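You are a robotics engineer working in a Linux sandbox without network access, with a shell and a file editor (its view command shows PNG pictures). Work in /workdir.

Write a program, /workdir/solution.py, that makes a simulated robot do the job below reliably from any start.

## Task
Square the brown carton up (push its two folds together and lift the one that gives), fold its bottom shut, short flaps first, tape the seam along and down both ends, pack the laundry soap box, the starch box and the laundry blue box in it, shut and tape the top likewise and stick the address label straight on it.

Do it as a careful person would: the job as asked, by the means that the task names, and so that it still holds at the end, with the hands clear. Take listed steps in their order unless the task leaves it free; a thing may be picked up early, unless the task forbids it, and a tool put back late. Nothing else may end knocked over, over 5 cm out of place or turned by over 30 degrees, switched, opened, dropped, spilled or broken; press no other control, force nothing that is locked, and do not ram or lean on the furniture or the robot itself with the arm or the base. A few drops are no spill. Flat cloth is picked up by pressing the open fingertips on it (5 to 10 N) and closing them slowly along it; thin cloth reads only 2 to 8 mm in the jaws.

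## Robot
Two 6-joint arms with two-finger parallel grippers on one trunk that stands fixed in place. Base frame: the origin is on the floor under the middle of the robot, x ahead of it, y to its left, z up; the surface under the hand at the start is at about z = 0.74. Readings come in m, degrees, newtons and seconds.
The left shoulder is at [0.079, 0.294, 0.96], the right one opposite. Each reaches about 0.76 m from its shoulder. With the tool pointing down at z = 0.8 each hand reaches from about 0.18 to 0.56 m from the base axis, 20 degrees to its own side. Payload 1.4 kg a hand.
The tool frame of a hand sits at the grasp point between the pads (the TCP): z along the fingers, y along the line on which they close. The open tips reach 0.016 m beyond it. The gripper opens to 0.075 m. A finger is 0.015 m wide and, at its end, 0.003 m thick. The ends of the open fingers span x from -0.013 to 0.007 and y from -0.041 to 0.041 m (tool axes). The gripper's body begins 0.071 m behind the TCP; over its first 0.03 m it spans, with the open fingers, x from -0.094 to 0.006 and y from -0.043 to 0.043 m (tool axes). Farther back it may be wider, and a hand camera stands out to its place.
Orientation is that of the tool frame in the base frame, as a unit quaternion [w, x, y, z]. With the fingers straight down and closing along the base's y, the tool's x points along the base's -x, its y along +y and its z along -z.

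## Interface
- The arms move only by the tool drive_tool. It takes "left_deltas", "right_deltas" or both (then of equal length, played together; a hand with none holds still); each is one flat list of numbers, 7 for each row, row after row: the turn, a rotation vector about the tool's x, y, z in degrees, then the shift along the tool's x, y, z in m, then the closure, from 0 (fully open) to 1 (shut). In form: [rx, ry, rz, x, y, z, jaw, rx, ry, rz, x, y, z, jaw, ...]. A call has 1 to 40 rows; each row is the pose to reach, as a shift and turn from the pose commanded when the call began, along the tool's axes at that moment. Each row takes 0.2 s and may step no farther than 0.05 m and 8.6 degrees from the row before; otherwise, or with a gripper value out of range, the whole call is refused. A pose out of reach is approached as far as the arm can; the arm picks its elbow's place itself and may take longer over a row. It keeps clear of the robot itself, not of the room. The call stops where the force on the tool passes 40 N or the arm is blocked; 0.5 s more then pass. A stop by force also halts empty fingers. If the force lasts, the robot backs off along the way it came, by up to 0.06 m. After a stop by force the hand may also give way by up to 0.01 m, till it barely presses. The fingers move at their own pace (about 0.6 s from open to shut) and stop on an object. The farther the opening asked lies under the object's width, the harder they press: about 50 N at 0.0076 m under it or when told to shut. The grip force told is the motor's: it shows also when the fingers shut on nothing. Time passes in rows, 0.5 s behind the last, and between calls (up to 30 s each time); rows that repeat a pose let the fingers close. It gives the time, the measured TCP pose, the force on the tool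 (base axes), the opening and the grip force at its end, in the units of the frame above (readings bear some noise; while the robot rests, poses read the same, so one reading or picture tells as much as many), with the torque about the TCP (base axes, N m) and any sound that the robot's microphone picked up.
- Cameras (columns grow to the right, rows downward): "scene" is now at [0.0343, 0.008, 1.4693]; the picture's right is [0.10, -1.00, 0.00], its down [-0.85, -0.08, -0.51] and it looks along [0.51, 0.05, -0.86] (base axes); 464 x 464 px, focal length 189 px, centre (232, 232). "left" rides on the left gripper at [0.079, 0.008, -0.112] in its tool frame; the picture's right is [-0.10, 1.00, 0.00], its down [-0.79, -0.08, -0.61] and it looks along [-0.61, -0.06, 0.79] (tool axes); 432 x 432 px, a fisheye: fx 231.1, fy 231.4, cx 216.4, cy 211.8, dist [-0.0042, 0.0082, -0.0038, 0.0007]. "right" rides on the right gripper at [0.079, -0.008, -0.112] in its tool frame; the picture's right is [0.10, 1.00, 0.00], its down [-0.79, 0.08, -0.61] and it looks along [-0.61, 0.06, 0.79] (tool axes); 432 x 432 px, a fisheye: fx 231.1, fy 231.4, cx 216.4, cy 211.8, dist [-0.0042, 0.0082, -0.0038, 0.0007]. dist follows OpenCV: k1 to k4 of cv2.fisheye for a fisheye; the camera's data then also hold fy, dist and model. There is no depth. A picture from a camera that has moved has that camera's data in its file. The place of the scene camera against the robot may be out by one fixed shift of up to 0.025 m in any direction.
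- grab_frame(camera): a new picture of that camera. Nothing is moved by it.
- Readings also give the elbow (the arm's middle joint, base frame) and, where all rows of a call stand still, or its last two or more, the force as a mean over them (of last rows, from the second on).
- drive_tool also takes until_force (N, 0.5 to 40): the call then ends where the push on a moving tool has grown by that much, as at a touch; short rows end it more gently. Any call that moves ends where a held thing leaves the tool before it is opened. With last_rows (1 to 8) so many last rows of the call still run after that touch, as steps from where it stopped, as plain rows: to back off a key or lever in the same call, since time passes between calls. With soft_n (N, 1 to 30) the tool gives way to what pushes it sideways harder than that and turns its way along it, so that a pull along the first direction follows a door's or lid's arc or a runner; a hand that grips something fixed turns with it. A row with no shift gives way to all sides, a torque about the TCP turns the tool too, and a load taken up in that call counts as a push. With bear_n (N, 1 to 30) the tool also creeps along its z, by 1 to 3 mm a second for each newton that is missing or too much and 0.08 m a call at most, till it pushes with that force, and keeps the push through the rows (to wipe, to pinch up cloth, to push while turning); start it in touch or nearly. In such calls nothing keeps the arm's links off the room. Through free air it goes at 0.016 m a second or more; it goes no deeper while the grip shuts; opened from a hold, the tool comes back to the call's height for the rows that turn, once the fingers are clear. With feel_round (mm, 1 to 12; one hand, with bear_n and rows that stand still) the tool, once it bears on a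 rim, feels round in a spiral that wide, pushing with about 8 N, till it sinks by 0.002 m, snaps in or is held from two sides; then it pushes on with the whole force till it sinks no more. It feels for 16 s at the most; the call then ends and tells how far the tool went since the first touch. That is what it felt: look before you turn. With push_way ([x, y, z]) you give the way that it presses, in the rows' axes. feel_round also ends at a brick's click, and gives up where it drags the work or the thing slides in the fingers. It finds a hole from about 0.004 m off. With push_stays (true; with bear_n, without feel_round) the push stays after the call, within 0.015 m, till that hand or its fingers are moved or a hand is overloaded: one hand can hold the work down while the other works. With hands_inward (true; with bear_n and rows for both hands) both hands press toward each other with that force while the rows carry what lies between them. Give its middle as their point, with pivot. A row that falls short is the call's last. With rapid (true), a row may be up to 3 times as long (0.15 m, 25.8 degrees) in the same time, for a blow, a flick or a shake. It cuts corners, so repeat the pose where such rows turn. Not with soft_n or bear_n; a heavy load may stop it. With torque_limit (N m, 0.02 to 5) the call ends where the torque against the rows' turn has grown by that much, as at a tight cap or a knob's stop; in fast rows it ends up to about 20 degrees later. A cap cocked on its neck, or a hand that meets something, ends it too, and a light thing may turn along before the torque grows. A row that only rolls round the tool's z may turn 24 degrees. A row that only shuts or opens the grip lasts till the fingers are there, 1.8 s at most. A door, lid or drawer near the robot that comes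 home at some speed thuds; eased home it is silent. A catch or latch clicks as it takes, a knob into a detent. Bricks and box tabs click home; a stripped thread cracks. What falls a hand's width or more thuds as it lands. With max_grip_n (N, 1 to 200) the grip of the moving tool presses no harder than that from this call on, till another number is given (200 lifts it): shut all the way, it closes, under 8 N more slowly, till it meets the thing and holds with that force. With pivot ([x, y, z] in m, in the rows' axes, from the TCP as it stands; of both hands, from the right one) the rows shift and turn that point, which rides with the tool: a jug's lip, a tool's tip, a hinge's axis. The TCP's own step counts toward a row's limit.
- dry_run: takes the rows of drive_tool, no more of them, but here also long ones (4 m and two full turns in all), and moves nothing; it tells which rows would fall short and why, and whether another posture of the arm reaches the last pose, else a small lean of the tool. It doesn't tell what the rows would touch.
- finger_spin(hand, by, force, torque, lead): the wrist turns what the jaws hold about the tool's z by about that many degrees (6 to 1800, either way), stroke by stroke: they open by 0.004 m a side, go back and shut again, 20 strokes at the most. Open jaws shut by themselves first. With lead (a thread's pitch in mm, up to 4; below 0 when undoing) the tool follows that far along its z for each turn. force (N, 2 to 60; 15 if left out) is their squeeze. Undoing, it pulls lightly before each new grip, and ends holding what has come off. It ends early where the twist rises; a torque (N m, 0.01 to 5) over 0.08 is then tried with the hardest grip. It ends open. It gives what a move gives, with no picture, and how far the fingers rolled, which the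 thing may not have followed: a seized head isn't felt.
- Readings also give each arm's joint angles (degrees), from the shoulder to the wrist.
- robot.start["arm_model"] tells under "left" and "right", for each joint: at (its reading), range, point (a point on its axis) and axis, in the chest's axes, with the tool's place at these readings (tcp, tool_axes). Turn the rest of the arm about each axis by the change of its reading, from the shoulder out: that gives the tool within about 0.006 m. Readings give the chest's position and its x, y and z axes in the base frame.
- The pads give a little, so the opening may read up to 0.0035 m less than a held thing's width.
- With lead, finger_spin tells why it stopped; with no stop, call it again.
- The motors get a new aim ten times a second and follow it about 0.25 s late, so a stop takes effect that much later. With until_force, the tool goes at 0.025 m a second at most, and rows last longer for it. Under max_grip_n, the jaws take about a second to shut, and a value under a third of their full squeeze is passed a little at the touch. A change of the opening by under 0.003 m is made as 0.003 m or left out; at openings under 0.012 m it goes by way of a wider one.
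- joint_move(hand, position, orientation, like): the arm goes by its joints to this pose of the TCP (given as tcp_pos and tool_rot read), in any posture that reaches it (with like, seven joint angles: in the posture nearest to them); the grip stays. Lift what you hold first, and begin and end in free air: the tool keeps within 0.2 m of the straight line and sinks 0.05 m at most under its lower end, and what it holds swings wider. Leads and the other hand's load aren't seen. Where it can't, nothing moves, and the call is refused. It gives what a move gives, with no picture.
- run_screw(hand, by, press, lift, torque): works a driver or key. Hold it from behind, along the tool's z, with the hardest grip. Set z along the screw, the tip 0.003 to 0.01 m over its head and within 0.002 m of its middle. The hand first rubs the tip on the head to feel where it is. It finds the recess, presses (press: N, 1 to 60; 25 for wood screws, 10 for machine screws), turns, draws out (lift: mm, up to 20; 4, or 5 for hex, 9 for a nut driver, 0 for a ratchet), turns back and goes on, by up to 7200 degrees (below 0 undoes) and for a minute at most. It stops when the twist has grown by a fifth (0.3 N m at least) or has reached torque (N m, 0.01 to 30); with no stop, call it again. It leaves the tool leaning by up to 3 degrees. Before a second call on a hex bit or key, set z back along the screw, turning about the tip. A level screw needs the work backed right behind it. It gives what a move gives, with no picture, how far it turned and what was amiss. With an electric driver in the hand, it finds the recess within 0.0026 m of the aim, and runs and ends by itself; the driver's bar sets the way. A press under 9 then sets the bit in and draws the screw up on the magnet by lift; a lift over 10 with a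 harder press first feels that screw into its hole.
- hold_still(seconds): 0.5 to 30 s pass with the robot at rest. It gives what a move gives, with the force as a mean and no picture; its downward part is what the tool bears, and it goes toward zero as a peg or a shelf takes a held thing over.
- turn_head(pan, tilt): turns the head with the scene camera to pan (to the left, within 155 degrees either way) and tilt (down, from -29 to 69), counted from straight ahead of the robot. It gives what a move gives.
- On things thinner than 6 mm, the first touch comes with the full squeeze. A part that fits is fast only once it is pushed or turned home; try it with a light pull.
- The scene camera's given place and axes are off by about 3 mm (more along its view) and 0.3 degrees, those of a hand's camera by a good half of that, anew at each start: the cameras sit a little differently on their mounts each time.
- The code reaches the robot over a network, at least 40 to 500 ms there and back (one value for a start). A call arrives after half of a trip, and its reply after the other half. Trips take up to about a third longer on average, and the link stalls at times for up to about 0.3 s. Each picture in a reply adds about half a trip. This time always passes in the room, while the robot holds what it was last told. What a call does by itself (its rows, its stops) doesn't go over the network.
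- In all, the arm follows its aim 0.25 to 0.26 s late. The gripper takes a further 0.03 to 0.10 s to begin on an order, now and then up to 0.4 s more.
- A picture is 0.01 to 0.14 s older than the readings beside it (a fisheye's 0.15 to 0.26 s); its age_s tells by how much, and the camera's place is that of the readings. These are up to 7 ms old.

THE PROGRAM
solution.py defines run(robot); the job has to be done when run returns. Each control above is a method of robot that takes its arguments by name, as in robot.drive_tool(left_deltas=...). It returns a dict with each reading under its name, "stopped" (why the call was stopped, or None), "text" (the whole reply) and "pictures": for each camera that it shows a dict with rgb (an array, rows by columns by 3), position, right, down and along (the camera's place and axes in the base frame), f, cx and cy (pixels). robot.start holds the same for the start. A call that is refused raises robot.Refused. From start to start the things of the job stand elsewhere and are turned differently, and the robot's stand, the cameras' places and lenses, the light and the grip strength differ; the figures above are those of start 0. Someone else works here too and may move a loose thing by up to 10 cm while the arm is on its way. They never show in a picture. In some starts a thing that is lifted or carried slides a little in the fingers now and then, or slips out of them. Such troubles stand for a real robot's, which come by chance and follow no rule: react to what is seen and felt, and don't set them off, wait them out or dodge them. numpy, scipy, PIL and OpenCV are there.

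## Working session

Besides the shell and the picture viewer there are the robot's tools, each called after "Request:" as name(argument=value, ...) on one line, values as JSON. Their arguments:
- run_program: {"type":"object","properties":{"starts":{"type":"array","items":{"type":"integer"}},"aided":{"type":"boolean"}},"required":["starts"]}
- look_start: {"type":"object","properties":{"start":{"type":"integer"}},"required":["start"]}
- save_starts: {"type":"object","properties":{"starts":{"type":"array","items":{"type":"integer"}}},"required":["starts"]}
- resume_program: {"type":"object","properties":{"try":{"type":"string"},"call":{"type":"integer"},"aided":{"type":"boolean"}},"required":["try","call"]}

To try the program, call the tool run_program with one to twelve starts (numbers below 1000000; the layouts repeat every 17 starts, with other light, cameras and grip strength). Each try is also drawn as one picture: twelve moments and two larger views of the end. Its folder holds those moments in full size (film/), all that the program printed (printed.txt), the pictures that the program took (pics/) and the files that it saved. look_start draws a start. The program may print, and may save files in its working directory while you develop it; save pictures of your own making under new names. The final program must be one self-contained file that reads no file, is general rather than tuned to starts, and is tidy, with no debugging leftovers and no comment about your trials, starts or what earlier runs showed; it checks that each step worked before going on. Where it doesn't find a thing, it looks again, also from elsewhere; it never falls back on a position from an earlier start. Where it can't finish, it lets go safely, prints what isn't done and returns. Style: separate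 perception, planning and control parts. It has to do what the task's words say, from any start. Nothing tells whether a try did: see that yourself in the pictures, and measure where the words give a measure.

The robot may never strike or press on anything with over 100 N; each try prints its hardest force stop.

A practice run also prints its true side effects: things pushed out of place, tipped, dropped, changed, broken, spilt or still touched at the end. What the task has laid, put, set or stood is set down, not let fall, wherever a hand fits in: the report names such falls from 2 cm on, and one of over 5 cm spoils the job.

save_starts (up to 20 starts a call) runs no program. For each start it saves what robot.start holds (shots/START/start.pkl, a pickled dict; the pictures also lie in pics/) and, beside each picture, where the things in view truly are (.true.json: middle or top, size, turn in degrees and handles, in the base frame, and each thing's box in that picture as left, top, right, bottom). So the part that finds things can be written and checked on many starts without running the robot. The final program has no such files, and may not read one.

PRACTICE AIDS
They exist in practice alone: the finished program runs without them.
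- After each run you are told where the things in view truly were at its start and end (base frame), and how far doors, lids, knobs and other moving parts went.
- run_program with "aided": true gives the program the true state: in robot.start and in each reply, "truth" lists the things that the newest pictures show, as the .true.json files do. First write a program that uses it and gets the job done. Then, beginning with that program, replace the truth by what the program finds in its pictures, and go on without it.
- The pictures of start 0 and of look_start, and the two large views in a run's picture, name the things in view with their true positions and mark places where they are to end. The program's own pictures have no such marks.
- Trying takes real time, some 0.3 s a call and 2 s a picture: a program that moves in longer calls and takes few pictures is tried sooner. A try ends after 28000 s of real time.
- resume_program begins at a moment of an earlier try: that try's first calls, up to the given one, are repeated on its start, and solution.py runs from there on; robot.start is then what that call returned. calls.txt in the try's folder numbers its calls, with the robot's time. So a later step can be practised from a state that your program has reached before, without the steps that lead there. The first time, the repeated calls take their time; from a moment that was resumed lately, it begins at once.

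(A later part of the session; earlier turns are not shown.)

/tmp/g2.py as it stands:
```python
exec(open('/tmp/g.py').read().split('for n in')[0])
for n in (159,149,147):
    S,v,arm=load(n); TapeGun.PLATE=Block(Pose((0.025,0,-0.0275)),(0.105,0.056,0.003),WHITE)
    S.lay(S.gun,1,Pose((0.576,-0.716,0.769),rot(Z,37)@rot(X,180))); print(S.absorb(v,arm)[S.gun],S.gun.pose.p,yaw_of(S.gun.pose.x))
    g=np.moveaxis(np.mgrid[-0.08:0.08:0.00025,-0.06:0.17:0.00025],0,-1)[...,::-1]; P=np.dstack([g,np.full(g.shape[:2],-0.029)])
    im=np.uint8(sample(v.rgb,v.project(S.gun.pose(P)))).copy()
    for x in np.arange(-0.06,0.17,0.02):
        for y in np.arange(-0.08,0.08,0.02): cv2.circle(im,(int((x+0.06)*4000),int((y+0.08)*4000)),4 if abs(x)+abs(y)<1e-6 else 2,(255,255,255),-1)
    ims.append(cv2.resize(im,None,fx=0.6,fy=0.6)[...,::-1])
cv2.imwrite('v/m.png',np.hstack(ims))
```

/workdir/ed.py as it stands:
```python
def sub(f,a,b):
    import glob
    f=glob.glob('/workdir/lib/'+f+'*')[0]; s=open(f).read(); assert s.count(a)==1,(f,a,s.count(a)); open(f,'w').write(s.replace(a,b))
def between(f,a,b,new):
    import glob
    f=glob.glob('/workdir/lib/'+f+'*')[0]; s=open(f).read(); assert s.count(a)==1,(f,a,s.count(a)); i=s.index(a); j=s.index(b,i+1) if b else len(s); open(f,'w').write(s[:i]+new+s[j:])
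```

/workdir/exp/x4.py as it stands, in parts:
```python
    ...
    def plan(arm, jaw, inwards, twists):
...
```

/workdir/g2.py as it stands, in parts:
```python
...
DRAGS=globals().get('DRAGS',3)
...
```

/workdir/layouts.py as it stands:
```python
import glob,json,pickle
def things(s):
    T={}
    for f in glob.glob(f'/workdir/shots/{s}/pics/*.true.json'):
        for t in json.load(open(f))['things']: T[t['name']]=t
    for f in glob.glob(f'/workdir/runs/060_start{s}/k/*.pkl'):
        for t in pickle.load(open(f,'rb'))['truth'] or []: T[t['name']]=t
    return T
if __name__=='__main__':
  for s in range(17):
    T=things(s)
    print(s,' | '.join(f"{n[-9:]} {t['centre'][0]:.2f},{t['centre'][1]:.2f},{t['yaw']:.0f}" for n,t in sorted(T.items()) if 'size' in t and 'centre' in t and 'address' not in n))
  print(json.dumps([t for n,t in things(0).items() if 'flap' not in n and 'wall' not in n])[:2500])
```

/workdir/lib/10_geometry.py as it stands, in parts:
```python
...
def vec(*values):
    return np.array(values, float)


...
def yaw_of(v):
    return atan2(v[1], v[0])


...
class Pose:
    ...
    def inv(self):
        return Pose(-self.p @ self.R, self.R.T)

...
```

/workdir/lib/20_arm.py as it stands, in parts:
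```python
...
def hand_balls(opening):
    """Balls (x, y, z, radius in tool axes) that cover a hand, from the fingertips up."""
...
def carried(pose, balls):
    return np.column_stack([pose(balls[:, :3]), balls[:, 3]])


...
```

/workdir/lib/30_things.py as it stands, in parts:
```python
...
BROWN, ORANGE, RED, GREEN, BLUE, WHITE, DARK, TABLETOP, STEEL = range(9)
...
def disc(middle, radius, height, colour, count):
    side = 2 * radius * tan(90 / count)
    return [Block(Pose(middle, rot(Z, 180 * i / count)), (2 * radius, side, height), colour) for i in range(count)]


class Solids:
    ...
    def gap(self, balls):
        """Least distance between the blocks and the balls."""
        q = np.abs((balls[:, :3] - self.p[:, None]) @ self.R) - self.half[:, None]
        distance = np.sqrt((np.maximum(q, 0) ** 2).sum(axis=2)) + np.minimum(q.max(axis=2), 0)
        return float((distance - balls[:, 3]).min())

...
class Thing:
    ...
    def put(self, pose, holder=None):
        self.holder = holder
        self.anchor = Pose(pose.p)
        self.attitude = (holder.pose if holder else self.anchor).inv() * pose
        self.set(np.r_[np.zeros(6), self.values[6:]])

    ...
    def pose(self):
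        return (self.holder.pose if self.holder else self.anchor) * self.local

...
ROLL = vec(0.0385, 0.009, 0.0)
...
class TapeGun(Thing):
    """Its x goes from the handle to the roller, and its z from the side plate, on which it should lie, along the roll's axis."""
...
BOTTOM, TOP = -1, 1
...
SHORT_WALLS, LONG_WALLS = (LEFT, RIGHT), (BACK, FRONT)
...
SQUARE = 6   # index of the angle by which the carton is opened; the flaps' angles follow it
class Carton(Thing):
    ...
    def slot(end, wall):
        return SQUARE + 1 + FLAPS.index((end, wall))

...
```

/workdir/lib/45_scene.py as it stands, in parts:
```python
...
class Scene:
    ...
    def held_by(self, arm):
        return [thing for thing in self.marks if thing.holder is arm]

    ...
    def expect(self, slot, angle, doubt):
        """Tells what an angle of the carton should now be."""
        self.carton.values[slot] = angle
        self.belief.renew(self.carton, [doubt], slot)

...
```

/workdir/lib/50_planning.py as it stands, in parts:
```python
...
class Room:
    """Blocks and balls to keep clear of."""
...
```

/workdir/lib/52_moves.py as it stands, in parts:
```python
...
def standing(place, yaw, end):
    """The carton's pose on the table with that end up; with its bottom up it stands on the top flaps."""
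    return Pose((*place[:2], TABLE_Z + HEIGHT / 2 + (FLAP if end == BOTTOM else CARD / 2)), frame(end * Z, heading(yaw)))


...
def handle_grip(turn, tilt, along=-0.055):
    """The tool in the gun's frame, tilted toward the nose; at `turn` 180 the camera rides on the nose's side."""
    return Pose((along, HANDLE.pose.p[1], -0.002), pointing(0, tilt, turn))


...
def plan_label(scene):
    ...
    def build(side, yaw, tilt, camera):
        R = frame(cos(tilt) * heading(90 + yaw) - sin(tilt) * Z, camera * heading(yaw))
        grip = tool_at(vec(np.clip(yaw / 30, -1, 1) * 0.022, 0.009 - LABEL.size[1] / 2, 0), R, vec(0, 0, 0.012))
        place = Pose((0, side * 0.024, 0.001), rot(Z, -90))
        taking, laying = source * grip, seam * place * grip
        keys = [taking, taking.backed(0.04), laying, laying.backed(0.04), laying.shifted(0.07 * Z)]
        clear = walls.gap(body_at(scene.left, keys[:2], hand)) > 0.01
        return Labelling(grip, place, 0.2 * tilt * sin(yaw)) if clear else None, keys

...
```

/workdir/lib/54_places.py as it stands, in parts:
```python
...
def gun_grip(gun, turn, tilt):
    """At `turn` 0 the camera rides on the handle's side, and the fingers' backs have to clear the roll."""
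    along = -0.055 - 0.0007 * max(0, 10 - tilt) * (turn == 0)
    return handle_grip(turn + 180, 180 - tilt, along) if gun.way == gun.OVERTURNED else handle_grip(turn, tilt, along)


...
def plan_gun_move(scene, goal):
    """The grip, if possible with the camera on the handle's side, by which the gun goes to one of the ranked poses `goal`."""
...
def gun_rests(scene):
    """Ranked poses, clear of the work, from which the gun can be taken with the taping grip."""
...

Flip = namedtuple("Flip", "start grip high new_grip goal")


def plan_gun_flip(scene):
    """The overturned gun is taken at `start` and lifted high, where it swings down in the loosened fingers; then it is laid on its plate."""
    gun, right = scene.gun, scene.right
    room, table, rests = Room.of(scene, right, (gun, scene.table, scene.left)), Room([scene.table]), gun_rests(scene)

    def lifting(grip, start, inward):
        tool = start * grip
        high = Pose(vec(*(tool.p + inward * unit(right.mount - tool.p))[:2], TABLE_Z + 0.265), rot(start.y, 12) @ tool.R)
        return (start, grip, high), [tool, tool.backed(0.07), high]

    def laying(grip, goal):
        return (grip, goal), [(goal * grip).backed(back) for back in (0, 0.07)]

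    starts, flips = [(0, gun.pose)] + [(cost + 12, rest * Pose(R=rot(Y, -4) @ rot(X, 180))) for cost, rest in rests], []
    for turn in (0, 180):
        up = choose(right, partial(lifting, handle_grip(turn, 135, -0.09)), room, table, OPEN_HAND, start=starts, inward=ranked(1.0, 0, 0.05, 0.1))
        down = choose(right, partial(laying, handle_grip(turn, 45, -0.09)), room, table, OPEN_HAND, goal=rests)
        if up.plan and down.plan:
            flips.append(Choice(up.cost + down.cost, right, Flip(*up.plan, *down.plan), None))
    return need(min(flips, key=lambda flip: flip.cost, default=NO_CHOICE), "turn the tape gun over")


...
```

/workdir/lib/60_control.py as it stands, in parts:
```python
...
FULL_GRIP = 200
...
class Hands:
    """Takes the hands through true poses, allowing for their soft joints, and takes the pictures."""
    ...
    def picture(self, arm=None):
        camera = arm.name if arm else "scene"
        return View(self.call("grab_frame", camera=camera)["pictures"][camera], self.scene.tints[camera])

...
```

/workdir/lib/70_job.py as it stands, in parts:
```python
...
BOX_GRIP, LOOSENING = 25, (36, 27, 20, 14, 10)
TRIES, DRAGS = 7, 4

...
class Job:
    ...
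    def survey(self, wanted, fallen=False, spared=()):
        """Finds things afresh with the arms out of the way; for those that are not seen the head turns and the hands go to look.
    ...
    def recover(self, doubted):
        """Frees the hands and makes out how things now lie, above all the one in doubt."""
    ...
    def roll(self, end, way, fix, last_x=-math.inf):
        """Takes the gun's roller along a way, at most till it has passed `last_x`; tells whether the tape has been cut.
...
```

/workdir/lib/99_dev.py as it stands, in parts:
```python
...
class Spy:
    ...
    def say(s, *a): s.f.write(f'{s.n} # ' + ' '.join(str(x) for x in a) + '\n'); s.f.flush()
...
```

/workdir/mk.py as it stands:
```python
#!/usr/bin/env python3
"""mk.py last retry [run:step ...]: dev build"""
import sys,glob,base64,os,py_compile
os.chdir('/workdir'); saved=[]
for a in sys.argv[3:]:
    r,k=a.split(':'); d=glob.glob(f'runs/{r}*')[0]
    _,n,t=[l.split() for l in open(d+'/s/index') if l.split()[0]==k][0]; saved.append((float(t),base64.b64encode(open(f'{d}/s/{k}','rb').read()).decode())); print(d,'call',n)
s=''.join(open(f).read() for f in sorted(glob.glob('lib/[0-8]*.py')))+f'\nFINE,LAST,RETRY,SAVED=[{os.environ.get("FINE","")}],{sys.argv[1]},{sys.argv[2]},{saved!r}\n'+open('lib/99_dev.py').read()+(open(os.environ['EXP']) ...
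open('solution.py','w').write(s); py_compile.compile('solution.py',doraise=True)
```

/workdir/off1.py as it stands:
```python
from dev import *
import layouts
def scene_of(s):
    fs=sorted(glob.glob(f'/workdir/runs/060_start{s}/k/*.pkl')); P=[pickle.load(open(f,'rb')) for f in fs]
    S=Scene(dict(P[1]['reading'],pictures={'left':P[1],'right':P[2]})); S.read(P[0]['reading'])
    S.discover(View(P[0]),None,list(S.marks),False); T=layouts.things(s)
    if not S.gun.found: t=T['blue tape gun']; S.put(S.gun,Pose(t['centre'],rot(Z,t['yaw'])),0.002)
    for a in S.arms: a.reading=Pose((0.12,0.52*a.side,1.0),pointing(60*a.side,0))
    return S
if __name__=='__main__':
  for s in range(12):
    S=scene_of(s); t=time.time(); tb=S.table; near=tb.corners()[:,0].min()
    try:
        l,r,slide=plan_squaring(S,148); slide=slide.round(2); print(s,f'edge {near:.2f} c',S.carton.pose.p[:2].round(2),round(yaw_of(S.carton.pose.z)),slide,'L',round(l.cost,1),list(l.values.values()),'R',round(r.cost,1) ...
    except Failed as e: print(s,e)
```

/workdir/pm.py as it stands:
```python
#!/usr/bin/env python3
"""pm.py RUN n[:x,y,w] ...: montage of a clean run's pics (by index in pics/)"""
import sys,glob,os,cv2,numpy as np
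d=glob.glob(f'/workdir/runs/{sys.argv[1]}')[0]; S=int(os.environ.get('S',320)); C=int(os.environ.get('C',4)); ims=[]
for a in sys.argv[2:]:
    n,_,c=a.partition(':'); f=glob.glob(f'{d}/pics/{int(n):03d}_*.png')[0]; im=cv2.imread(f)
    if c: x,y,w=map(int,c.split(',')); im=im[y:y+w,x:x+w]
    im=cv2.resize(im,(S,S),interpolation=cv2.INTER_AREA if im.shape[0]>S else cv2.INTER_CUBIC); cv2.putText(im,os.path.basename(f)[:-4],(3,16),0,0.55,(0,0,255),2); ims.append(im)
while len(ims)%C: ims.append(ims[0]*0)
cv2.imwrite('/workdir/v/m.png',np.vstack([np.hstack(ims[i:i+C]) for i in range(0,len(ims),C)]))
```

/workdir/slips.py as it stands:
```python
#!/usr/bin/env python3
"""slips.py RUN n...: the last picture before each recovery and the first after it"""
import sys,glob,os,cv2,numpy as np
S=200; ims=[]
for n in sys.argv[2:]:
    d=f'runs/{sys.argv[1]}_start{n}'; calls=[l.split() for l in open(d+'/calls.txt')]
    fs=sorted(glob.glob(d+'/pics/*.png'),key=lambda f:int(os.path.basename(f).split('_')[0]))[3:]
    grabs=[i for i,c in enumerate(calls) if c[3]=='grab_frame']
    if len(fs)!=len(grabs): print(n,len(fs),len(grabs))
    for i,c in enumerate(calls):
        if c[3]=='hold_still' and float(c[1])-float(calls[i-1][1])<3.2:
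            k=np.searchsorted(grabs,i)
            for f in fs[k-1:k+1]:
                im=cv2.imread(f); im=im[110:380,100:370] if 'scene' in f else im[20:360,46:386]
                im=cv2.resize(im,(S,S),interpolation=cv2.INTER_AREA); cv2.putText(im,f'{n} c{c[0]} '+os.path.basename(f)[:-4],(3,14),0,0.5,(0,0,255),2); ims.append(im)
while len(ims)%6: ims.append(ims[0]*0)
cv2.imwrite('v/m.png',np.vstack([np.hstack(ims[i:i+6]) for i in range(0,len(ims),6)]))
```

```bash
cd /workdir; cat > e_.py <<'EOF'
from ed import *
sub('54','handle_grip(turn, 135, -0.09)','handle_grip(turn, 135, FLIP_GRIP)')
sub('54','handle_grip(turn, 45, -0.09)','handle_grip(turn, 45, FLIP_GRIP)')
sub('54','TABLE_Z + 0.265','TABLE_Z + 0.275')
sub('54','''Flip = namedtuple("Flip", "start grip high new_grip goal")
''','''Flip = namedtuple("Flip", "start grip high new_grip goal")
FLIP_GRIP = -0.1   # so near the handle's end that this swings clear of the gripper's body
''')
sub('70','TRIES, DRAGS = 7, 4','TRIES, DRAGS = 10, 4')
sub('52','side * 0.024, 0.001','side * 0.02, 0.001')
EOF
python3 e_.py; grep -l "turn_gun_over\|plan_gun_flip" exp/*; cat > exp/e49.py <<'EOF'

def experiment(job):
    S=job.scene; H=job.hands; R=S.right
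    S.put(S.carton,standing(vec(0.42,-0.15),124,BOTTOM),0.008); S.carton.values[SQUARE]=89
    for w in range(4): S.expect(S.carton.slot(BOTTOM,w),88 if w in SHORT_WALLS else 48,8); S.carton.worked.add((BOTTOM,w))
    job.survey([t for t in S.marks if t is not S.carton],True,S.boxes)
    job.work_pose=S.carton.pose
    grip=Hands.grip
    def told(h,arm,opening,force=FULL_GRIP):
        grip(h,arm,opening,force)
        if S.held_by(R) and force in (*LOOSENING,FULL_GRIP) and opening==0:
            h.picture(R); t=SPY.seen.get('blue tape gun')
            if t: inv=R.reading.inv(); SPY.say('force',force,'centre',inv(np.array(t['centre']))*1000,'handle',inv(np.array(t['handles'][0]))*1000,'tilt',t['tilt'])
    Hands.grip=told
    job.recover(S.gun); SPY.say('gun',S.gun.pose.p,yaw_of(S.gun.pose.x),S.gun.way)
EOF
EXP=exp/e49.py ./mk.py 30 1; (OMP_NUM_THREADS=1 N=16 P=1 python3 g2.py 120 > v/g2.txt 2>&1 &)
```

```text
exp/x30.py
```

Request:
resume_program(try="111_start82", call=179, aided=true)

```text
start 82: the program ran to its end; ended at 481 s after 43 calls; force stops 0; side effects: none; picture: runs/113_start82/film.png
truly, at the start (base frame, m): brown carton middle [0.337, -0.164, 0.742], turned -75.0 degrees; laundry soap box middle [0.468, 0.249, 0.755], turned -4.0 degrees; brown carton inside top [0.296, -0.175, 0.813], turned -75.0 degrees; starch box middle [0.333, 0.058, 0.758], turned 55.0 degrees; laundry blue box middle [0.322, 0.25, 0.757], turned -122.0 degrees; address label middle [0.505, 0.065, 0.815], turned -85.0 degrees; brown carton left wall middle [0.329, -0.135, 0.748], turned to 2.0 degrees (shut 90.0, open 0.0); brown carton left bottom flap middle [0.252, -0.156, 0.748], turned to 0.0 degrees (shut 90.0, open 0.0);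 brown carton front bottom flap middle [0.256, -0.186, 0.742], turned to 0.0 degrees (shut 90.0, open 0.0); brown carton left top flap middle [0.406, -0.114, 0.748], turned to 0.0 degrees (shut 90.0, open 0.0); brown carton front top flap middle [0.418, -0.142, 0.742], turned to 0.0 degrees (shut 90.0, open 0.0); label feeder middle [0.531, 0.067, 0.777], turned -85.0 degrees; brown carton back wall middle [0.373, -0.299, 0.751], turned to 178.0 degrees (shut 90.0, open 0.0); brown carton back bottom flap middle [0.292, -0.321, 0.751], turned to 0.0 degrees (shut 90.0, open 0.0); brown carton back top flap middle [0.454, -0.278, 0.751], turned to 0.0 degrees (shut 90.0, open 0.0)
truly, at the end (base frame, m): brown carton middle [0.36, -0.19, 0.859], turned -56.0 degrees; laundry soap box middle [0.468, 0.249, 0.755], turned -4.0 degrees; starch box middle [0.333, 0.058, 0.758], turned 55.0 degrees; laundry blue box middle [0.322, 0.25, 0.757], turned -122.0 degrees; address label middle [0.505, 0.065, 0.815], turned -85.0 degrees; blue tape gun middle [0.346, -0.595, 0.769], turned 14.0 degrees; brown carton front bottom flap middle [0.383, -0.174, 0.929], turned to 51.8 degrees (shut 90.0, open 0.0)
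truly, parts that move: brown carton left wall turns from 90 (shut) to 0 (open) degrees: 2 at the start, 2 to 135 on the way, 87.2 at the end; brown carton left bottom flap turns from 90 (shut) to 0 (open) degrees: 0 at the start, 0 to 141.6 on the way, 88.7 at the end; brown carton front bottom flap turns from 90 (shut) to 0 (open) degrees: 0 at the start, -1.5 to 90.3 on the way, 51.8 at the end; brown carton left top flap turns from 90 (shut) to 0 (open) degrees: 0 at the start, 0 to 0 on the way, -0 at the end; brown carton front top flap turns from 90 (shut) to 0 (open) degrees: 0 at the start, -0.9 to 2.5 on the way, -0.3 at the end; brown carton back wall turns from 90 (shut) to 0 (open) degrees: 178 at the start, 45 to 178 on the way, 92.8 at the end; brown carton back bottom flap turns from 90 (shut) to 0 (open) degrees: 0 at the start, -20 to 90.4 on the way, 53.1 at the end; brown carton back top flap turns from 90 (shut) to 0 (open) degrees: 0 at the start, 0 to 2.5 on the way, 1.8 at the end
```

```bash
cd /workdir; cp old/clean_110.py solution.py; grep '#\|look\|!!' runs/113_start82/log.txt | cut -c1-150 | sed 's/ A 8.*//'; cat exp/x30.py; sleep 100; cat v/g2.txt
```

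```text
3 look scene carton 79/0.80 [-4 11 1]
6 look scene carton 78/0.80 [-4 11 1]
6 # plan_view right c0.1 azimuth=180 elevation=60 distance=0.24 roll=-45 aside=-22 (0s)
8 look right gun 183/0.65 [-3 7 0]
8 look right gun 181/0.66 [-3 8 0]
8 # plan_freeing None c45.0  (0s)
8 # plan_gun_flip right c4.7  (0s)
10 look right carton 67/0.70 [-4 10 1] starch 17/0.01 [-6 11 0]
12 look right gun 98/0.48 [2 9 0] carton 65/0.85 [-4 10 1]
17 look right gun 49/0.77 [3 9 -0] carton 84/0.82 [-4 10 0]
20 # force 36 centre [-62.546 -22.19   77.793] handle [-1.703 -0.674  8.444] tilt 169
22 # force 27 centre [ -0.627 -17.959  99.76 ] handle [-3.52  -1.473  6.498] tilt 148
24 # force 20 centre [ 31.529 -15.575  92.739] handle [-4.614 -0.747  6.484] tilt 127
26 # force 14 centre [ 47.64  -14.827  84.826] handle [-4.756 -0.685  6.184] tilt 116
28 # force 10 centre [ 59.954 -13.12   75.067] handle [-5.581 -1.653  6.842] tilt 107
30 # force 200 centre [ 61.183 -12.731  74.471] handle [-4.883 -0.93   7.113] tilt 106
31 look right gun 119/0.72 [4 7 2] carton 75/0.76 [-4 10 0]
33 look right gun 119/0.62 [-2 11 -1]
38 look right gun 140/0.73 [-4 14 -0]
39 # gun [ 0.342 -0.581  0.769] 14.500926210512917 0

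def experiment(job):
    """overturn the gun by the flip's reverse, then recover"""
    scene, hands, gun, right = job.scene, job.hands, job.scene.gun, job.scene.right
    def truth(tag):
        hands.look(right); t = SPY.truth['blue tape gun']; SPY.say(tag, t['centre'], t['yaw'], t['tilt'], 'bel', gun.pose.p, round(yaw_of(gun.pose.x)), round(np.degrees(np.arccos(gun.pose.z[2]))), 'pitch', round(np.degrees(np.arcsin(gun.pose.x[2]))))
    job.find_things()
    job.ready_gun()
    F = Pose((0, 2 * HANDLE.pose.p[1], 0), rot(X, 180))
    real = gun.pose; gun.put(real * F); flip = plan_gun_flip(scene).plan; gun.put(real)
    SPY.say('start', flip.start.gap(real * F))
    job.take(right, gun, F * flip.grip, HANDLE.size[1], FULL_GRIP); truth('lifted')
    hands.travel(right, flip.high); truth('high')
    for force in (*LOOSENING, FULL_GRIP):
        hands.grip(right, 0, force); SPY.job = gun.holder; hands.picture(right); t = SPY.seen.get('blue tape gun'); SPY.say(force, t and (t['centre'], t['tilt']))
    gun.put(right.pose * (F * flip.new_grip).inv(), right); gun.overturned = True; scene.belief.renew(gun, 2 * GRIPPED); truth('swung')
    goal = flip.goal * F; goal = goal.turned(rot(goal.y, 4))
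    job.set_down(gun, goal); truth('down')
    gun.found = False; gun.overturned = False
    job.recover(gun); truth('recovered')
    job.put_gun_back(); truth('back')
ok 113 of 120 cost>30 0 dragged 38 max t 3
8 False 1 [ 0.71 -0.45] 104 99 [] 1
19 False 0 [ 0.42 -0.16] 101 99 [] 3
75 False 1 [0.34 0.04] 178 99 [] 1
78 False 0 [ 0.68 -0.3 ] 121 99 [] 1
86 False 0 [0.45 0.02] 44 99 [] 2
91 False 1 [ 0.49 -0.28] -105 99 [] 1
114 False 0 [ 0.55 -0.21] -23 99 [] 2
```

```bash
cd /workdir; python3 slips.py 111 80 81 84 85 88 89 90; sed -n '/    def stand_up/,/    def centre/p' lib/70_job.py | cut -c1-170; awk '{printf "%s:%d:%s ", $1,$2,substr($4,1,2)}' <(sed -n 70,106p runs/111_start83/calls.txt); echo; ls runs/111_start83/pics/*.png | xargs -n1 basename | sed 's/.png//' | awk -F_ '$1>=85 && $1<145{printf "%s%s ", $1, substr($2,1,1)}'
```

```text
    def stand_up(self, end):
        """Stands the lying carton up at the place of work, with that end up."""
        scene, hands, carton = self.scene, self.hands, self.scene.carton
        if carton.upper_end() == end:
            return
        self.lay_over()
        if carton.upper_end():
            raise Failed("the carton stands on the wrong end")
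        self.square()
        choice = plan_work_place(scene, end, plan_turn)
        arm, turn, wall = choice.arm, choice.plan, upper_wall(carton)
        self.park(*(other for other in scene.arms if other is not arm))
        hands.travel(arm, turn.entry(FLAP + 0.025)[0], FULL_OPENING)
        self.sight(carton, arm, 0.012)
        hands.settle({arm: turn.entry(FLAP + 0.02)[0]}, 0.003)
        hands.move(arm, turn.entry()[0])
        hands.move(arm, Stop(turn.entry()[1], 0.02), speed=0.04)
        self.pinch_flap(arm)
        self.work_pose = turn.goal
        hands.move(arm, *turn.poses[:-1], turn.poses[-1].shifted(0.012 * Z), speed=0.1)
        hands.touch(arm, turn.poses[-1].shifted(-0.005 * Z))
        scene.put(carton, turn.goal, 0.012)
        scene.expect(carton.slot(end, wall), -5, 6)
        scene.expect(SQUARE, carton.square, 8 if end == BOTTOM else 0.5)
        hands.grip(arm, 0.03)
        hands.move(arm, turn.poses[-1].backed(0.03).shifted(0.045 * Z), speed=0.12)
        self.park(arm)
        self.sight(carton)

    def centre(self, end, leeway=(0.035, 12)):
70:122:ho 71:126:dr 72:128:dr 73:128:gr 74:130:dr 75:130:gr 76:132:dr 77:132:gr 78:134:dr 79:138:dr 80:139:dr 81:141:dr 82:146:dr 83:149:dr 84:150:ho 85:154:dr 86:157:dr 87:157:gr 88:159:tu 89:159:gr 90:162:tu 91:168:dr 92:168:gr 93:175:dr 94:184:dr 95:185:jo 96:186:dr 97:186:gr 98:189:dr 99:189:gr 100:191:dr 101:192:dr 102:193:dr 103:196:dr 104:198:ho 105:201:dr 106:207:dr 
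092r 095l 097r 110s 112s 116r 122l 124r 138s 140r 
```

View /workdir/v/m.png

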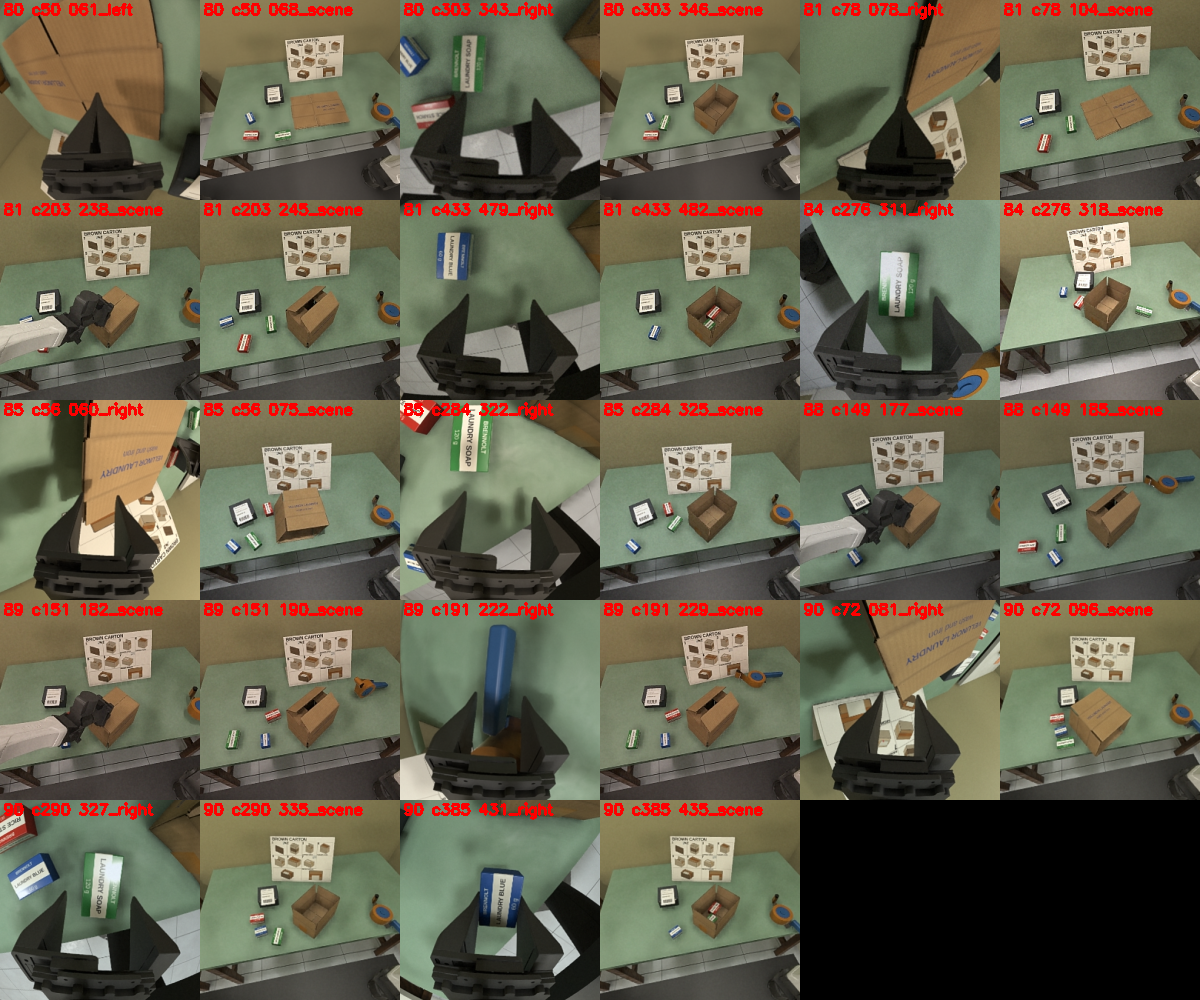

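```bash
cd /workdir; ls runs/111_start89/pics/*.png | xargs -n1 basename | sed 's/.png//' | awk -F_ '$1>=182 && $1<250{printf "%s%s ", $1, substr($2,1,1)}'; echo; awk '{printf "%s:%d:%s ", $1,$2,substr($4,1,2)}' <(sed -n 150,192p runs/111_start89/calls.txt); L=$(ls runs/111_start89/pics/*.png | xargs -n1 basename | sed 's/.png//' | awk -F_ '$1>=190 && $1<=229{printf "%d%s ", $1, ($2=="scene")?":190,130,170":""}'); S=200 C=6 ./pm.py 111_start89 $L
```

```text
182s 190s 192s 194s 196s 198s 201r 203r 207l 210r 212r 218s 220r 222r 229s 231r 234r 241s 243r 245r 
150:347:dr 151:349:ho 152:353:dr 153:354:jo 154:359:dr 155:363:dr 156:364:gr 157:366:tu 158:366:gr 159:369:tu 160:370:gr 161:373:tu 162:373:gr 163:376:tu 164:376:gr 165:379:tu 166:386:dr 167:386:gr 168:390:dr 169:390:gr 170:397:dr 171:400:dr 172:401:gr 173:405:dr 174:409:dr 175:409:gr 176:413:dr 177:414:gr 178:419:dr 179:425:dr 180:427:dr 181:431:dr 182:431:gr 183:437:dr 184:438:gr 185:440:dr 186:440:gr 187:442:dr 188:444:dr 189:445:dr 190:447:jo 191:448:ho 192:454:dr 
```

View /workdir/v/m.png

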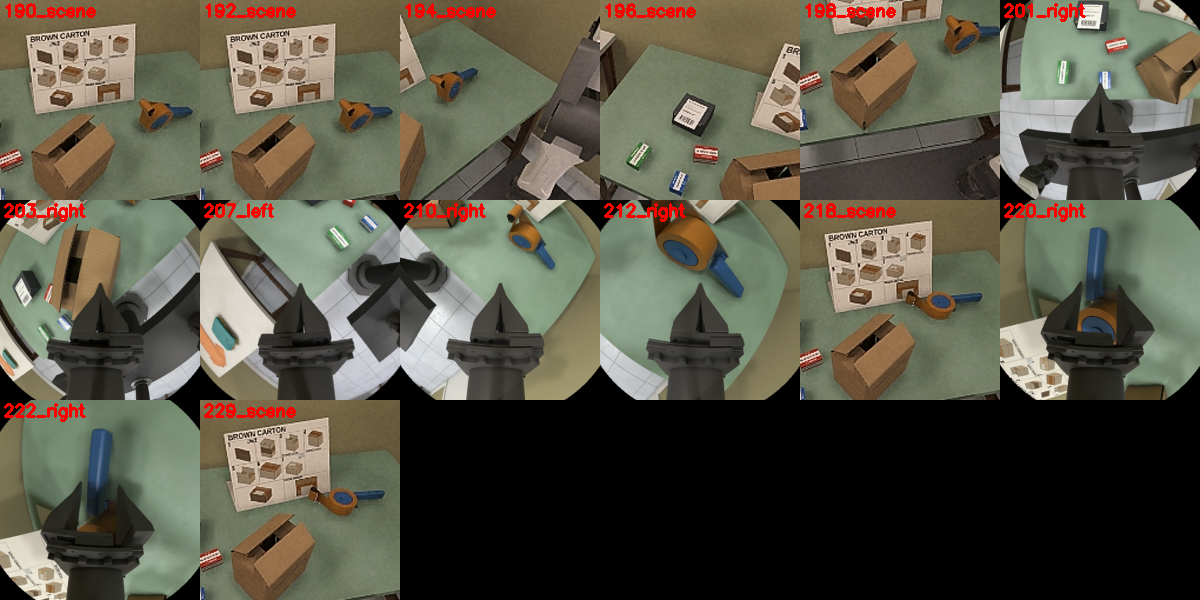

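```bash
cd /workdir; cat > e_.py <<'EOF'
from ed import *
sub('54','-0.055 - 0.0007 * max(0, 10 - tilt)','-0.055 - 0.0015 * max(0, 10 - tilt)')
EOF
python3 e_.py; cat > g5.py <<'EOF'
from off1 import *
from collections import Counter
C=Counter()
for s in range(12):
    S=scene_of(s); c=plan_gun_move(S,gun_rests(S)); home=S.gun.pose; S.put(S.gun,c.plan[1],0.003); d=plan_gun_move(S,[(0,home)])
    print(s,round(c.cost),[c.values[k] for k in ('turn','tilt','lean')],round(d.cost),[d.values[k] for k in ('turn','tilt','lean')],end=' | ')
g=TapeGun(); roll=Room(disc(ROLL,0.0532,0.05,ORANGE,8))
print(); print({t:round(1000*roll.solids.gap(carried(gun_grip(g,0,t),hand_balls(0.05)))) for t in (15,5,-5,-15)})
EOF
python3 g5.py; sed -e 's/vec(0.42,-0.15),124/vec(0.42,-0.14),126/' -e 's/job.recover(S.gun);/job.recover(S.gun); job.attempt(job.ready_gun);/' exp/e49.py > exp/e50.py; EXP=exp/e50.py ./mk.py 30 1
```

```text
0 1 [0, 15, 0] 0 [0, 15, 0] | 1 1 [0, 15, 0] 0 [0, 15, 0] | 2 4 [0, 35, 0] 1 [0, 35, 0] | 3 1 [0, 15, 0] 0 [0, 15, 0] | 4 1 [0, 15, 0] 0 [0, 15, 0] | 5 1 [0, 15, 0] 0 [0, 15, 0] | 6 1 [0, 15, 0] 0 [0, 15, 0] | 7 1 [0, 15, 0] 0 [0, 15, 0] | 8 1 [0, 15, 0] 0 [0, 15, 0] | 9 2 [0, 5, 0] 0 [0, 5, 0] | 10 1 [0, 5, 0] 0 [0, 5, 0] | 11 2 [0, 15, 0] 0 [0, 15, 0] | 
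{15: 5, 5: 5, -5: 3, -15: -8}
```

Request:
resume_program(try="111_start89", call=182, aided=true)

```text
start 89: the program ran to its end; ended at 513 s after 41 calls; force stops 0; side effects: none; picture: runs/114_start89/film.png
truly, at the start (base frame, m): brown carton middle [0.47, -0.187, 0.742], turned -85.0 degrees; laundry soap box middle [0.387, 0.256, 0.755], turned -7.0 degrees; brown carton inside top [0.428, -0.191, 0.813], turned -85.0 degrees; starch box middle [0.484, 0.056, 0.758], turned 106.0 degrees; laundry blue box middle [0.477, -0.032, 0.757], turned 16.0 degrees; address label middle [0.588, 0.15, 0.815], turned -97.0 degrees; brown carton left bottom flap middle [0.388, -0.165, 0.748], turned to 0.0 degrees (shut 90.0, open 0.0); brown carton front bottom flap middle [0.387, -0.195, 0.742], turned to 0.0 degrees (shut 90.0, open 0.0); brown carton left wall middle [0.467, -0.157, 0.748], turned to 2.0 degrees (shut 90.0, open 0.0); brown carton back bottom flap middle [0.4, -0.334, 0.751], turned to 0.0 degrees (shut 90.0, open 0.0); brown carton left top flap middle [0.547, -0.149, 0.748], turned to 0.0 degrees (shut 90.0, open 0.0); brown carton back wall middle [0.484, -0.326, 0.751], turned to 178.0 degrees (shut 90.0, open 0.0); brown carton front top flap middle [0.554, -0.179, 0.742], turned to 0.0 degrees (shut 90.0, open 0.0); brown carton back top flap middle [0.567, -0.318, 0.751], turned to 0.0 degrees (shut 90.0, open 0.0); label feeder middle [0.614, 0.147, 0.777], turned -97.0 degrees; blue tape gun middle [0.488, -0.503, 0.769], turned 5.0 degrees
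truly, at the end (base frame, m): brown carton middle [0.345, -0.174, 0.859], turned -56.0 degrees; laundry soap box middle [0.387, 0.256, 0.755], turned -7.0 degrees; starch box middle [0.484, 0.056, 0.758], turned 106.0 degrees; laundry blue box middle [0.353, 0.102, 0.757], turned 0.0 degrees; address label middle [0.588, 0.15, 0.815], turned -97.0 degrees; blue tape gun middle [0.374, -0.568, 0.769], turned 31.0 degrees; brown carton right bottom flap middle [0.445, -0.19, 0.904], turned to 88.6 degrees (shut 90.0, open 0.0); brown carton front top flap middle [0.345, -0.174, 0.775], turned to -0.2 degrees (shut 90.0, open 0.0)
truly, parts that move: brown carton left bottom flap turns from 90 (shut) to 0 (open) degrees: 0 at the start, 0 to 142.8 on the way, 88.6 at the end; brown carton front bottom flap turns from 90 (shut) to 0 (open) degrees: 0 at the start, -1.5 to 90.3 on the way, 52.6 at the end; brown carton left wall turns from 90 (shut) to 0 (open) degrees: 2 at the start, 2 to 135 on the way, 87.4 at the end; brown carton back bottom flap turns from 90 (shut) to 0 (open) degrees: 0 at the start, -17 to 90.4 on the way, 53 at the end; brown carton left top flap turns from 90 (shut) to 0 (open) degrees: 0 at the start, 0 to 0 on the way, 0 at the end; brown carton back wall turns from 90 (shut) to 0 (open) degrees: 178 at the start, 45 to 178 on the way, 92.6 at the end; brown carton front top flap turns from 90 (shut) to 0 (open) degrees: 0 at the start, -0.4 to 4.2 on the way, -0.2 at the end; brown carton back top flap turns from 90 (shut) to 0 (open) degrees: 0 at the start, 0 to 2.9 on the way, 2 at the end
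```

```bash
cd /workdir; cp old/clean_110.py solution.py; grep '#\|look\|!!\|drive' runs/114_start89/log.txt | cut -c1-110 | sed 's/ A 8.*//;s/ carton.*//' | head -30; cat > g6.py <<'EOF'
from off1 import *
g=TapeGun(); roll=Room(disc(ROLL,0.0532,0.05,ORANGE,8))
for t in (5,-5,-15): print(t,{a:round(1000*roll.solids.gap(carried(handle_grip(0,t,a),hand_balls(0.05)))) for a in (-0.06,-0.07,-0.08,-0.09,-0.1,-0.11)})
EOF
python3 g6.py
```

```text
2 look scene
5 look scene
5 # plan_view right c0.2 azimuth=180 elevation=60 distance=0.24 roll=90 aside=-22 (0s)
6 t449 drive R19 R[0.596 -0.481 0.862 F -3 1 -0 o0.0] B?,53,89,53 T?,2,0,0
7 look right gun 125/0.71 [8 -15 0]
7 look right gun 133/0.73 [9 -15 0]
8 t455 drive R20 R[0.114 -0.518 1.001 F 1 -2 0 o0.0] 
8 # plan_freeing right c11.8 azimuth=-17.5 tilt=35 (1s)
9 t460 drive R14 R[0.624 -0.469 0.847 F -5 1 0 o0.0] 
9 # resync right [ 0.8  0.5 -2.5  1.6  0.4  0.6]
11 t463 drive R2 R[0.631 -0.471 0.853 F -5 2 1 o0.0] 
12 look right gun 196/0.68 [9 -13 0]
13 t466 drive R4 R[0.627 -0.469 0.818 F 0 -0 2 o0.0] 
14 t474 drive R40 R[0.385 -0.473 0.807 F 6 -1 14 o0.0] sq87 B89,53,89,53 T0,2,0,0
15 t476 drive R4 R[0.360 -0.474 0.807 F 5 1 13 o0.0] 
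16 t479 drive R9 R[0.362 -0.473 0.860 F 1 0 -2 o0.0] 
17 t482 drive R8 R[0.115 -0.516 1.003 F -1 2 -2 o0.0] 
18 look scene
18 # plan_freeing None c45.0  (0s)
18 # plan_gun_move right c9.1 turn=180 tilt=-5 lean=0 (0s)
19 t486 drive R10 R[0.436 -0.549 0.837 F -4 2 0 o50.0] 
19 # resync right [-0.2  0.8 -2.3  1.3  0.3  0.2]
21 t488 drive R2 R[0.439 -0.558 0.839 F -3 2 -0 o50.0] 
22 look right gun 128/0.88 [6 -15 0]
23 t491 drive R3 R[0.433 -0.559 0.801 F -4 3 1 o50.0] 
24 look right gun 124/0.91 [6 -14 0]
25 t493 drive R2 R[0.433 -0.557 0.795 F 3 -2 -0 o50.0] 
26 t494 drive R3 R[0.435 -0.562 0.769 F -3 2 1 o50.0] 
27 t496 drive R1 max_grip_n=200 R[0.436 -0.564 0.769 F 1 0 2 o21.8] 
28 t498 drive R6 R[0.436 -0.565 0.828 F -0 -0 -6 o21.8] 
5 {-0.06: 4, -0.07: 8, -0.08: 15, -0.09: 20, -0.1: 25, -0.11: 32}
-5 {-0.06: -4, -0.07: -3, -0.08: 5, -0.09: 6, -0.1: 11, -0.11: 15}
-15 {-0.06: -13, -0.07: -11, -0.08: -8, -0.09: -8, -0.1: -2, -0.11: -2}
```

```bash
cd /workdir && ls && grep -n "ranked" lib/*.py && cmp solution.py old/clean_110.py && echo same && diff -r lib old/lib_110
```

```text
__pycache__
a1.py
a2.py
a3.py
a4.py
a5.py
a6.py
armerr.pkl
chk.py
chk2.py
chk3.py
dev.py
e_.py
ed.py
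exp
fake.py
final.py
g1.py
g2.py
g3.py
g4.py
g5.py
g6.py
go.sh
lay.py
layouts.py
ld.py
lg.sh
lib
lib.py
lq.sh
mk.py
mk.sh
mont.py
off.py
off1.py
off2.py
off3.py
off4.py
off5.py
old
p1.py
p2.py
pics
pm.py
rs.sh
runs
sc.sh
shots
slips.py
solution.py
sq.sh
src
start0
t1.py
t2.py
t3.py
t4.py
t5.py
t6.py
t7.py
t8.py
t9.py
v
why.py
lib/50_planning.py:106:def ranked(cost, *values):
lib/50_planning.py:112:    return ranked(cost, middle, *(middle + side * step * i for i in range(1, count + 1) for side in (1, -1)))
lib/50_planning.py:116:    """The best plan that `build` makes from the ranked values, judged by the reach and the clearance of its key poses.
lib/52_moves.py:76:                                      fore=ranked(0.7, 15, 0, 30, 45) + [(2, -15)], turn=ranked(0.0, 0, 15, -15) + [(1.5, 30), (1.5, -30)],
lib/52_moves.py:77:                                      lean=ranked(1.0, 38, 30, 46) + [(5.0, 22)],
lib/52_moves.py:78:                                      high_lean=ranked(1.0, 35, 45, 55, 65) if arm.side > 0 else ranked(1.0, 35, 25, 45)))
lib/52_moves.py:93:    """A fingertip on a point of a thing slides it by one of the ranked shifts. The plan is the hand's two poses."""
lib/52_moves.py:101:                      azimuth=around(yaw_of(point - arm.mount), 20, 4, 0.3), tilt=ranked(0.5, 15, 25, 35) + [(6, 45), (12, 53)])
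lib/52_moves.py:171:                best = choose(arm, build, Room.of(scene, arm, (carton, *scene.arms)), best=best, way=[(cost, way)], camera=ranked(0, 1, -1),
lib/52_moves.py:172:                              skew=around(0, 12, 6, 0.8), bend=ranked(1.0, -25, -35, -15, -45, -5), ease=ranked(0.2, 0.5, 0.9))
lib/52_moves.py:190:        best = choose(arm, build, Room.of(scene, arm, (carton, *scene.arms)), best=best, wall=walls, skew=around(0, 15, 4, 0.3), camera=ranked(0, 1, -1))
lib/52_moves.py:255:    return need(choose(scene.right, build, room, near, OPEN_HAND, lean=around(15, 5, 2, 1.0), inset=ranked(1.5, 0.04, 0.045, 0.035),
lib/52_moves.py:287:    pinches = (plan_flap_pinch(scene, end, first, carton.blocks_but(end, first, *SHORT_WALLS), ranked(1.0, 76, 70, 64, 58)),
lib/52_moves.py:288:               plan_flap_pinch(scene, end, second, carton.blocks()[:4], ranked(1.5, 78, 74, 70)))
lib/52_moves.py:324:    return need(choose(scene.left, build, room, hand=hand_balls(0.03), tilt=ranked(0.5, 45, 52, 38, 59, 31), along=ranked(1.0, -0.055, -0.065, -0.045)),
lib/52_moves.py:349:                      elevation=around(elevation, 12, 2, 1.0), distance=ranked(1.0, distance, distance + 0.04, distance + 0.08),
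lib/52_moves.py:350:                      roll=around(0, 45, 4, 0.1), aside=ranked(0.3, -22, -32, -12))
lib/52_moves.py:380:    points = [(cost, seam(vec(x, 0.054, 0))) for cost, x in ranked(0.5, -0.045, -0.065, -0.02)]
lib/52_moves.py:382:                      tilt=ranked(0.7, 58, 65, 72), roll=around(0, 45, 1, 0.3))
lib/52_moves.py:396:                                                                       ranked(1.0, 0.05, 0.02, 0.08, -0.01)):
lib/52_moves.py:418:                choices.append(choose(arm, build, Room.of(scene, arm, (carton, *scene.arms)), inward=ranked(0.7, 50, 60, 40, 70, 32),
lib/52_moves.py:419:                                      dip=around(45, 15, 4, 0.3), camera=ranked(0, 1, -1)))
lib/52_moves.py:445:    return ranked(0, 0, 180) + [(3, 90), (3, 270)] * int(box_width(box, 90) < 0.065)
lib/52_moves.py:472:    return choose(scene.right, build, room, near, hand_balls(width + 0.006), turn=ranked(0, 0, 180), tilt=around(PACKING_TILT, 4, 1, 0.3),
lib/52_moves.py:473:                  lean=ranked(0.5, 8, 14, 3) if slot[1] else around(0, 7, 2, 0.7), splay=ranked(1.0, 5, 9) if slot[1] else [(0, 0)],
lib/52_moves.py:487:                      flip=[(cost, 0), (cost, 180)], turn=box_turns(box), tilt=ranked(0.5, 10, 20, 0, 30, -10, 40, 50), lean=around(0, 12, 1, 12))
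lib/52_moves.py:549:    return need(choose(scene.left, build, room, hand=hand, side=ranked(4.0, front, -front), yaw=around(0, 15, 3, 2.0),
lib/52_moves.py:550:                       tilt=ranked(2.0, 14, 19, 24) + [(9, 29)], camera=ranked(0, 1, -1)), "take the label")
lib/52_moves.py:555:    spots = [(cost, place(y * Y)) for cost, y in ranked(1.0, 0.025, 0.04, 0.01)]
lib/52_moves.py:557:                      tilt=ranked(0.7, 10, 25, 40, 50, 58), roll=[(0, 0)])
lib/54_places.py:19:    """How hard it is for the arms to get hold of a thing at `pose` by one of the ranked grips."""
lib/54_places.py:31:    tilts = ranked(0.5, 15, 25, 5, 35, -5, 45)
lib/54_places.py:55:    """The grip, if possible with the camera on the handle's side, by which the gun goes to one of the ranked poses `goal`."""
lib/54_places.py:61:    return need(choose(scene.right, build, room, hand=OPEN_HAND, goal=sorted(goal, key=lambda item: item[0])[:40], turn=ranked(6.0, 0, 180),
lib/54_places.py:62:                       tilt=ranked(0.5, 15, 25, 5, 35, -5, 45, -15), lean=around(0, 14, 2, 8.0)), "move the tape gun")
lib/54_places.py:99:        up = choose(right, partial(lifting, handle_grip(turn, 135, FLIP_GRIP)), room, table, OPEN_HAND, start=starts, inward=ranked(1.0, 0, 0.05, 0.1))
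lib/54_places.py:116:                      tilt=ranked(0.7, 12, 24, 0, 36, 48))
same
diff -r lib/52_moves.py old/lib_110/52_moves.py
542c542
<         place = Pose((0, side * 0.02, 0.001), rot(Z, -90))
---
>         place = Pose((0, side * 0.024, 0.001), rot(Z, -90))
diff -r lib/54_places.py old/lib_110/54_places.py
14c14
<     along = -0.055 - 0.0015 * max(0, 10 - tilt) * (turn == 0)
---
>     along = -0.055 - 0.0007 * max(0, 10 - tilt) * (turn == 0)
81d80
< FLIP_GRIP = -0.1   # so near the handle's end that this swings clear of the gripper's body
91c90
<         high = Pose(vec(*(tool.p + inward * unit(right.mount - tool.p))[:2], TABLE_Z + 0.275), rot(start.y, 12) @ tool.R)
---
>         high = Pose(vec(*(tool.p + inward * unit(right.mount - tool.p))[:2], TABLE_Z + 0.265), rot(start.y, 12) @ tool.R)
99,100c98,99
<         up = choose(right, partial(lifting, handle_grip(turn, 135, FLIP_GRIP)), room, table, OPEN_HAND, start=starts, inward=ranked(1.0, 0, 0.05, 0.1))
<         down = choose(right, partial(laying, handle_grip(turn, 45, FLIP_GRIP)), room, table, OPEN_HAND, goal=rests)
---
>         up = choose(right, partial(lifting, handle_grip(turn, 135, -0.09)), room, table, OPEN_HAND, start=starts, inward=ranked(1.0, 0, 0.05, 0.1))
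>         down = choose(right, partial(laying, handle_grip(turn, 45, -0.09)), room, table, OPEN_HAND, goal=rests)
diff -r lib/70_job.py old/lib_110/70_job.py
13c13
< TRIES, DRAGS = 10, 4
---
> TRIES, DRAGS = 7, 4
```

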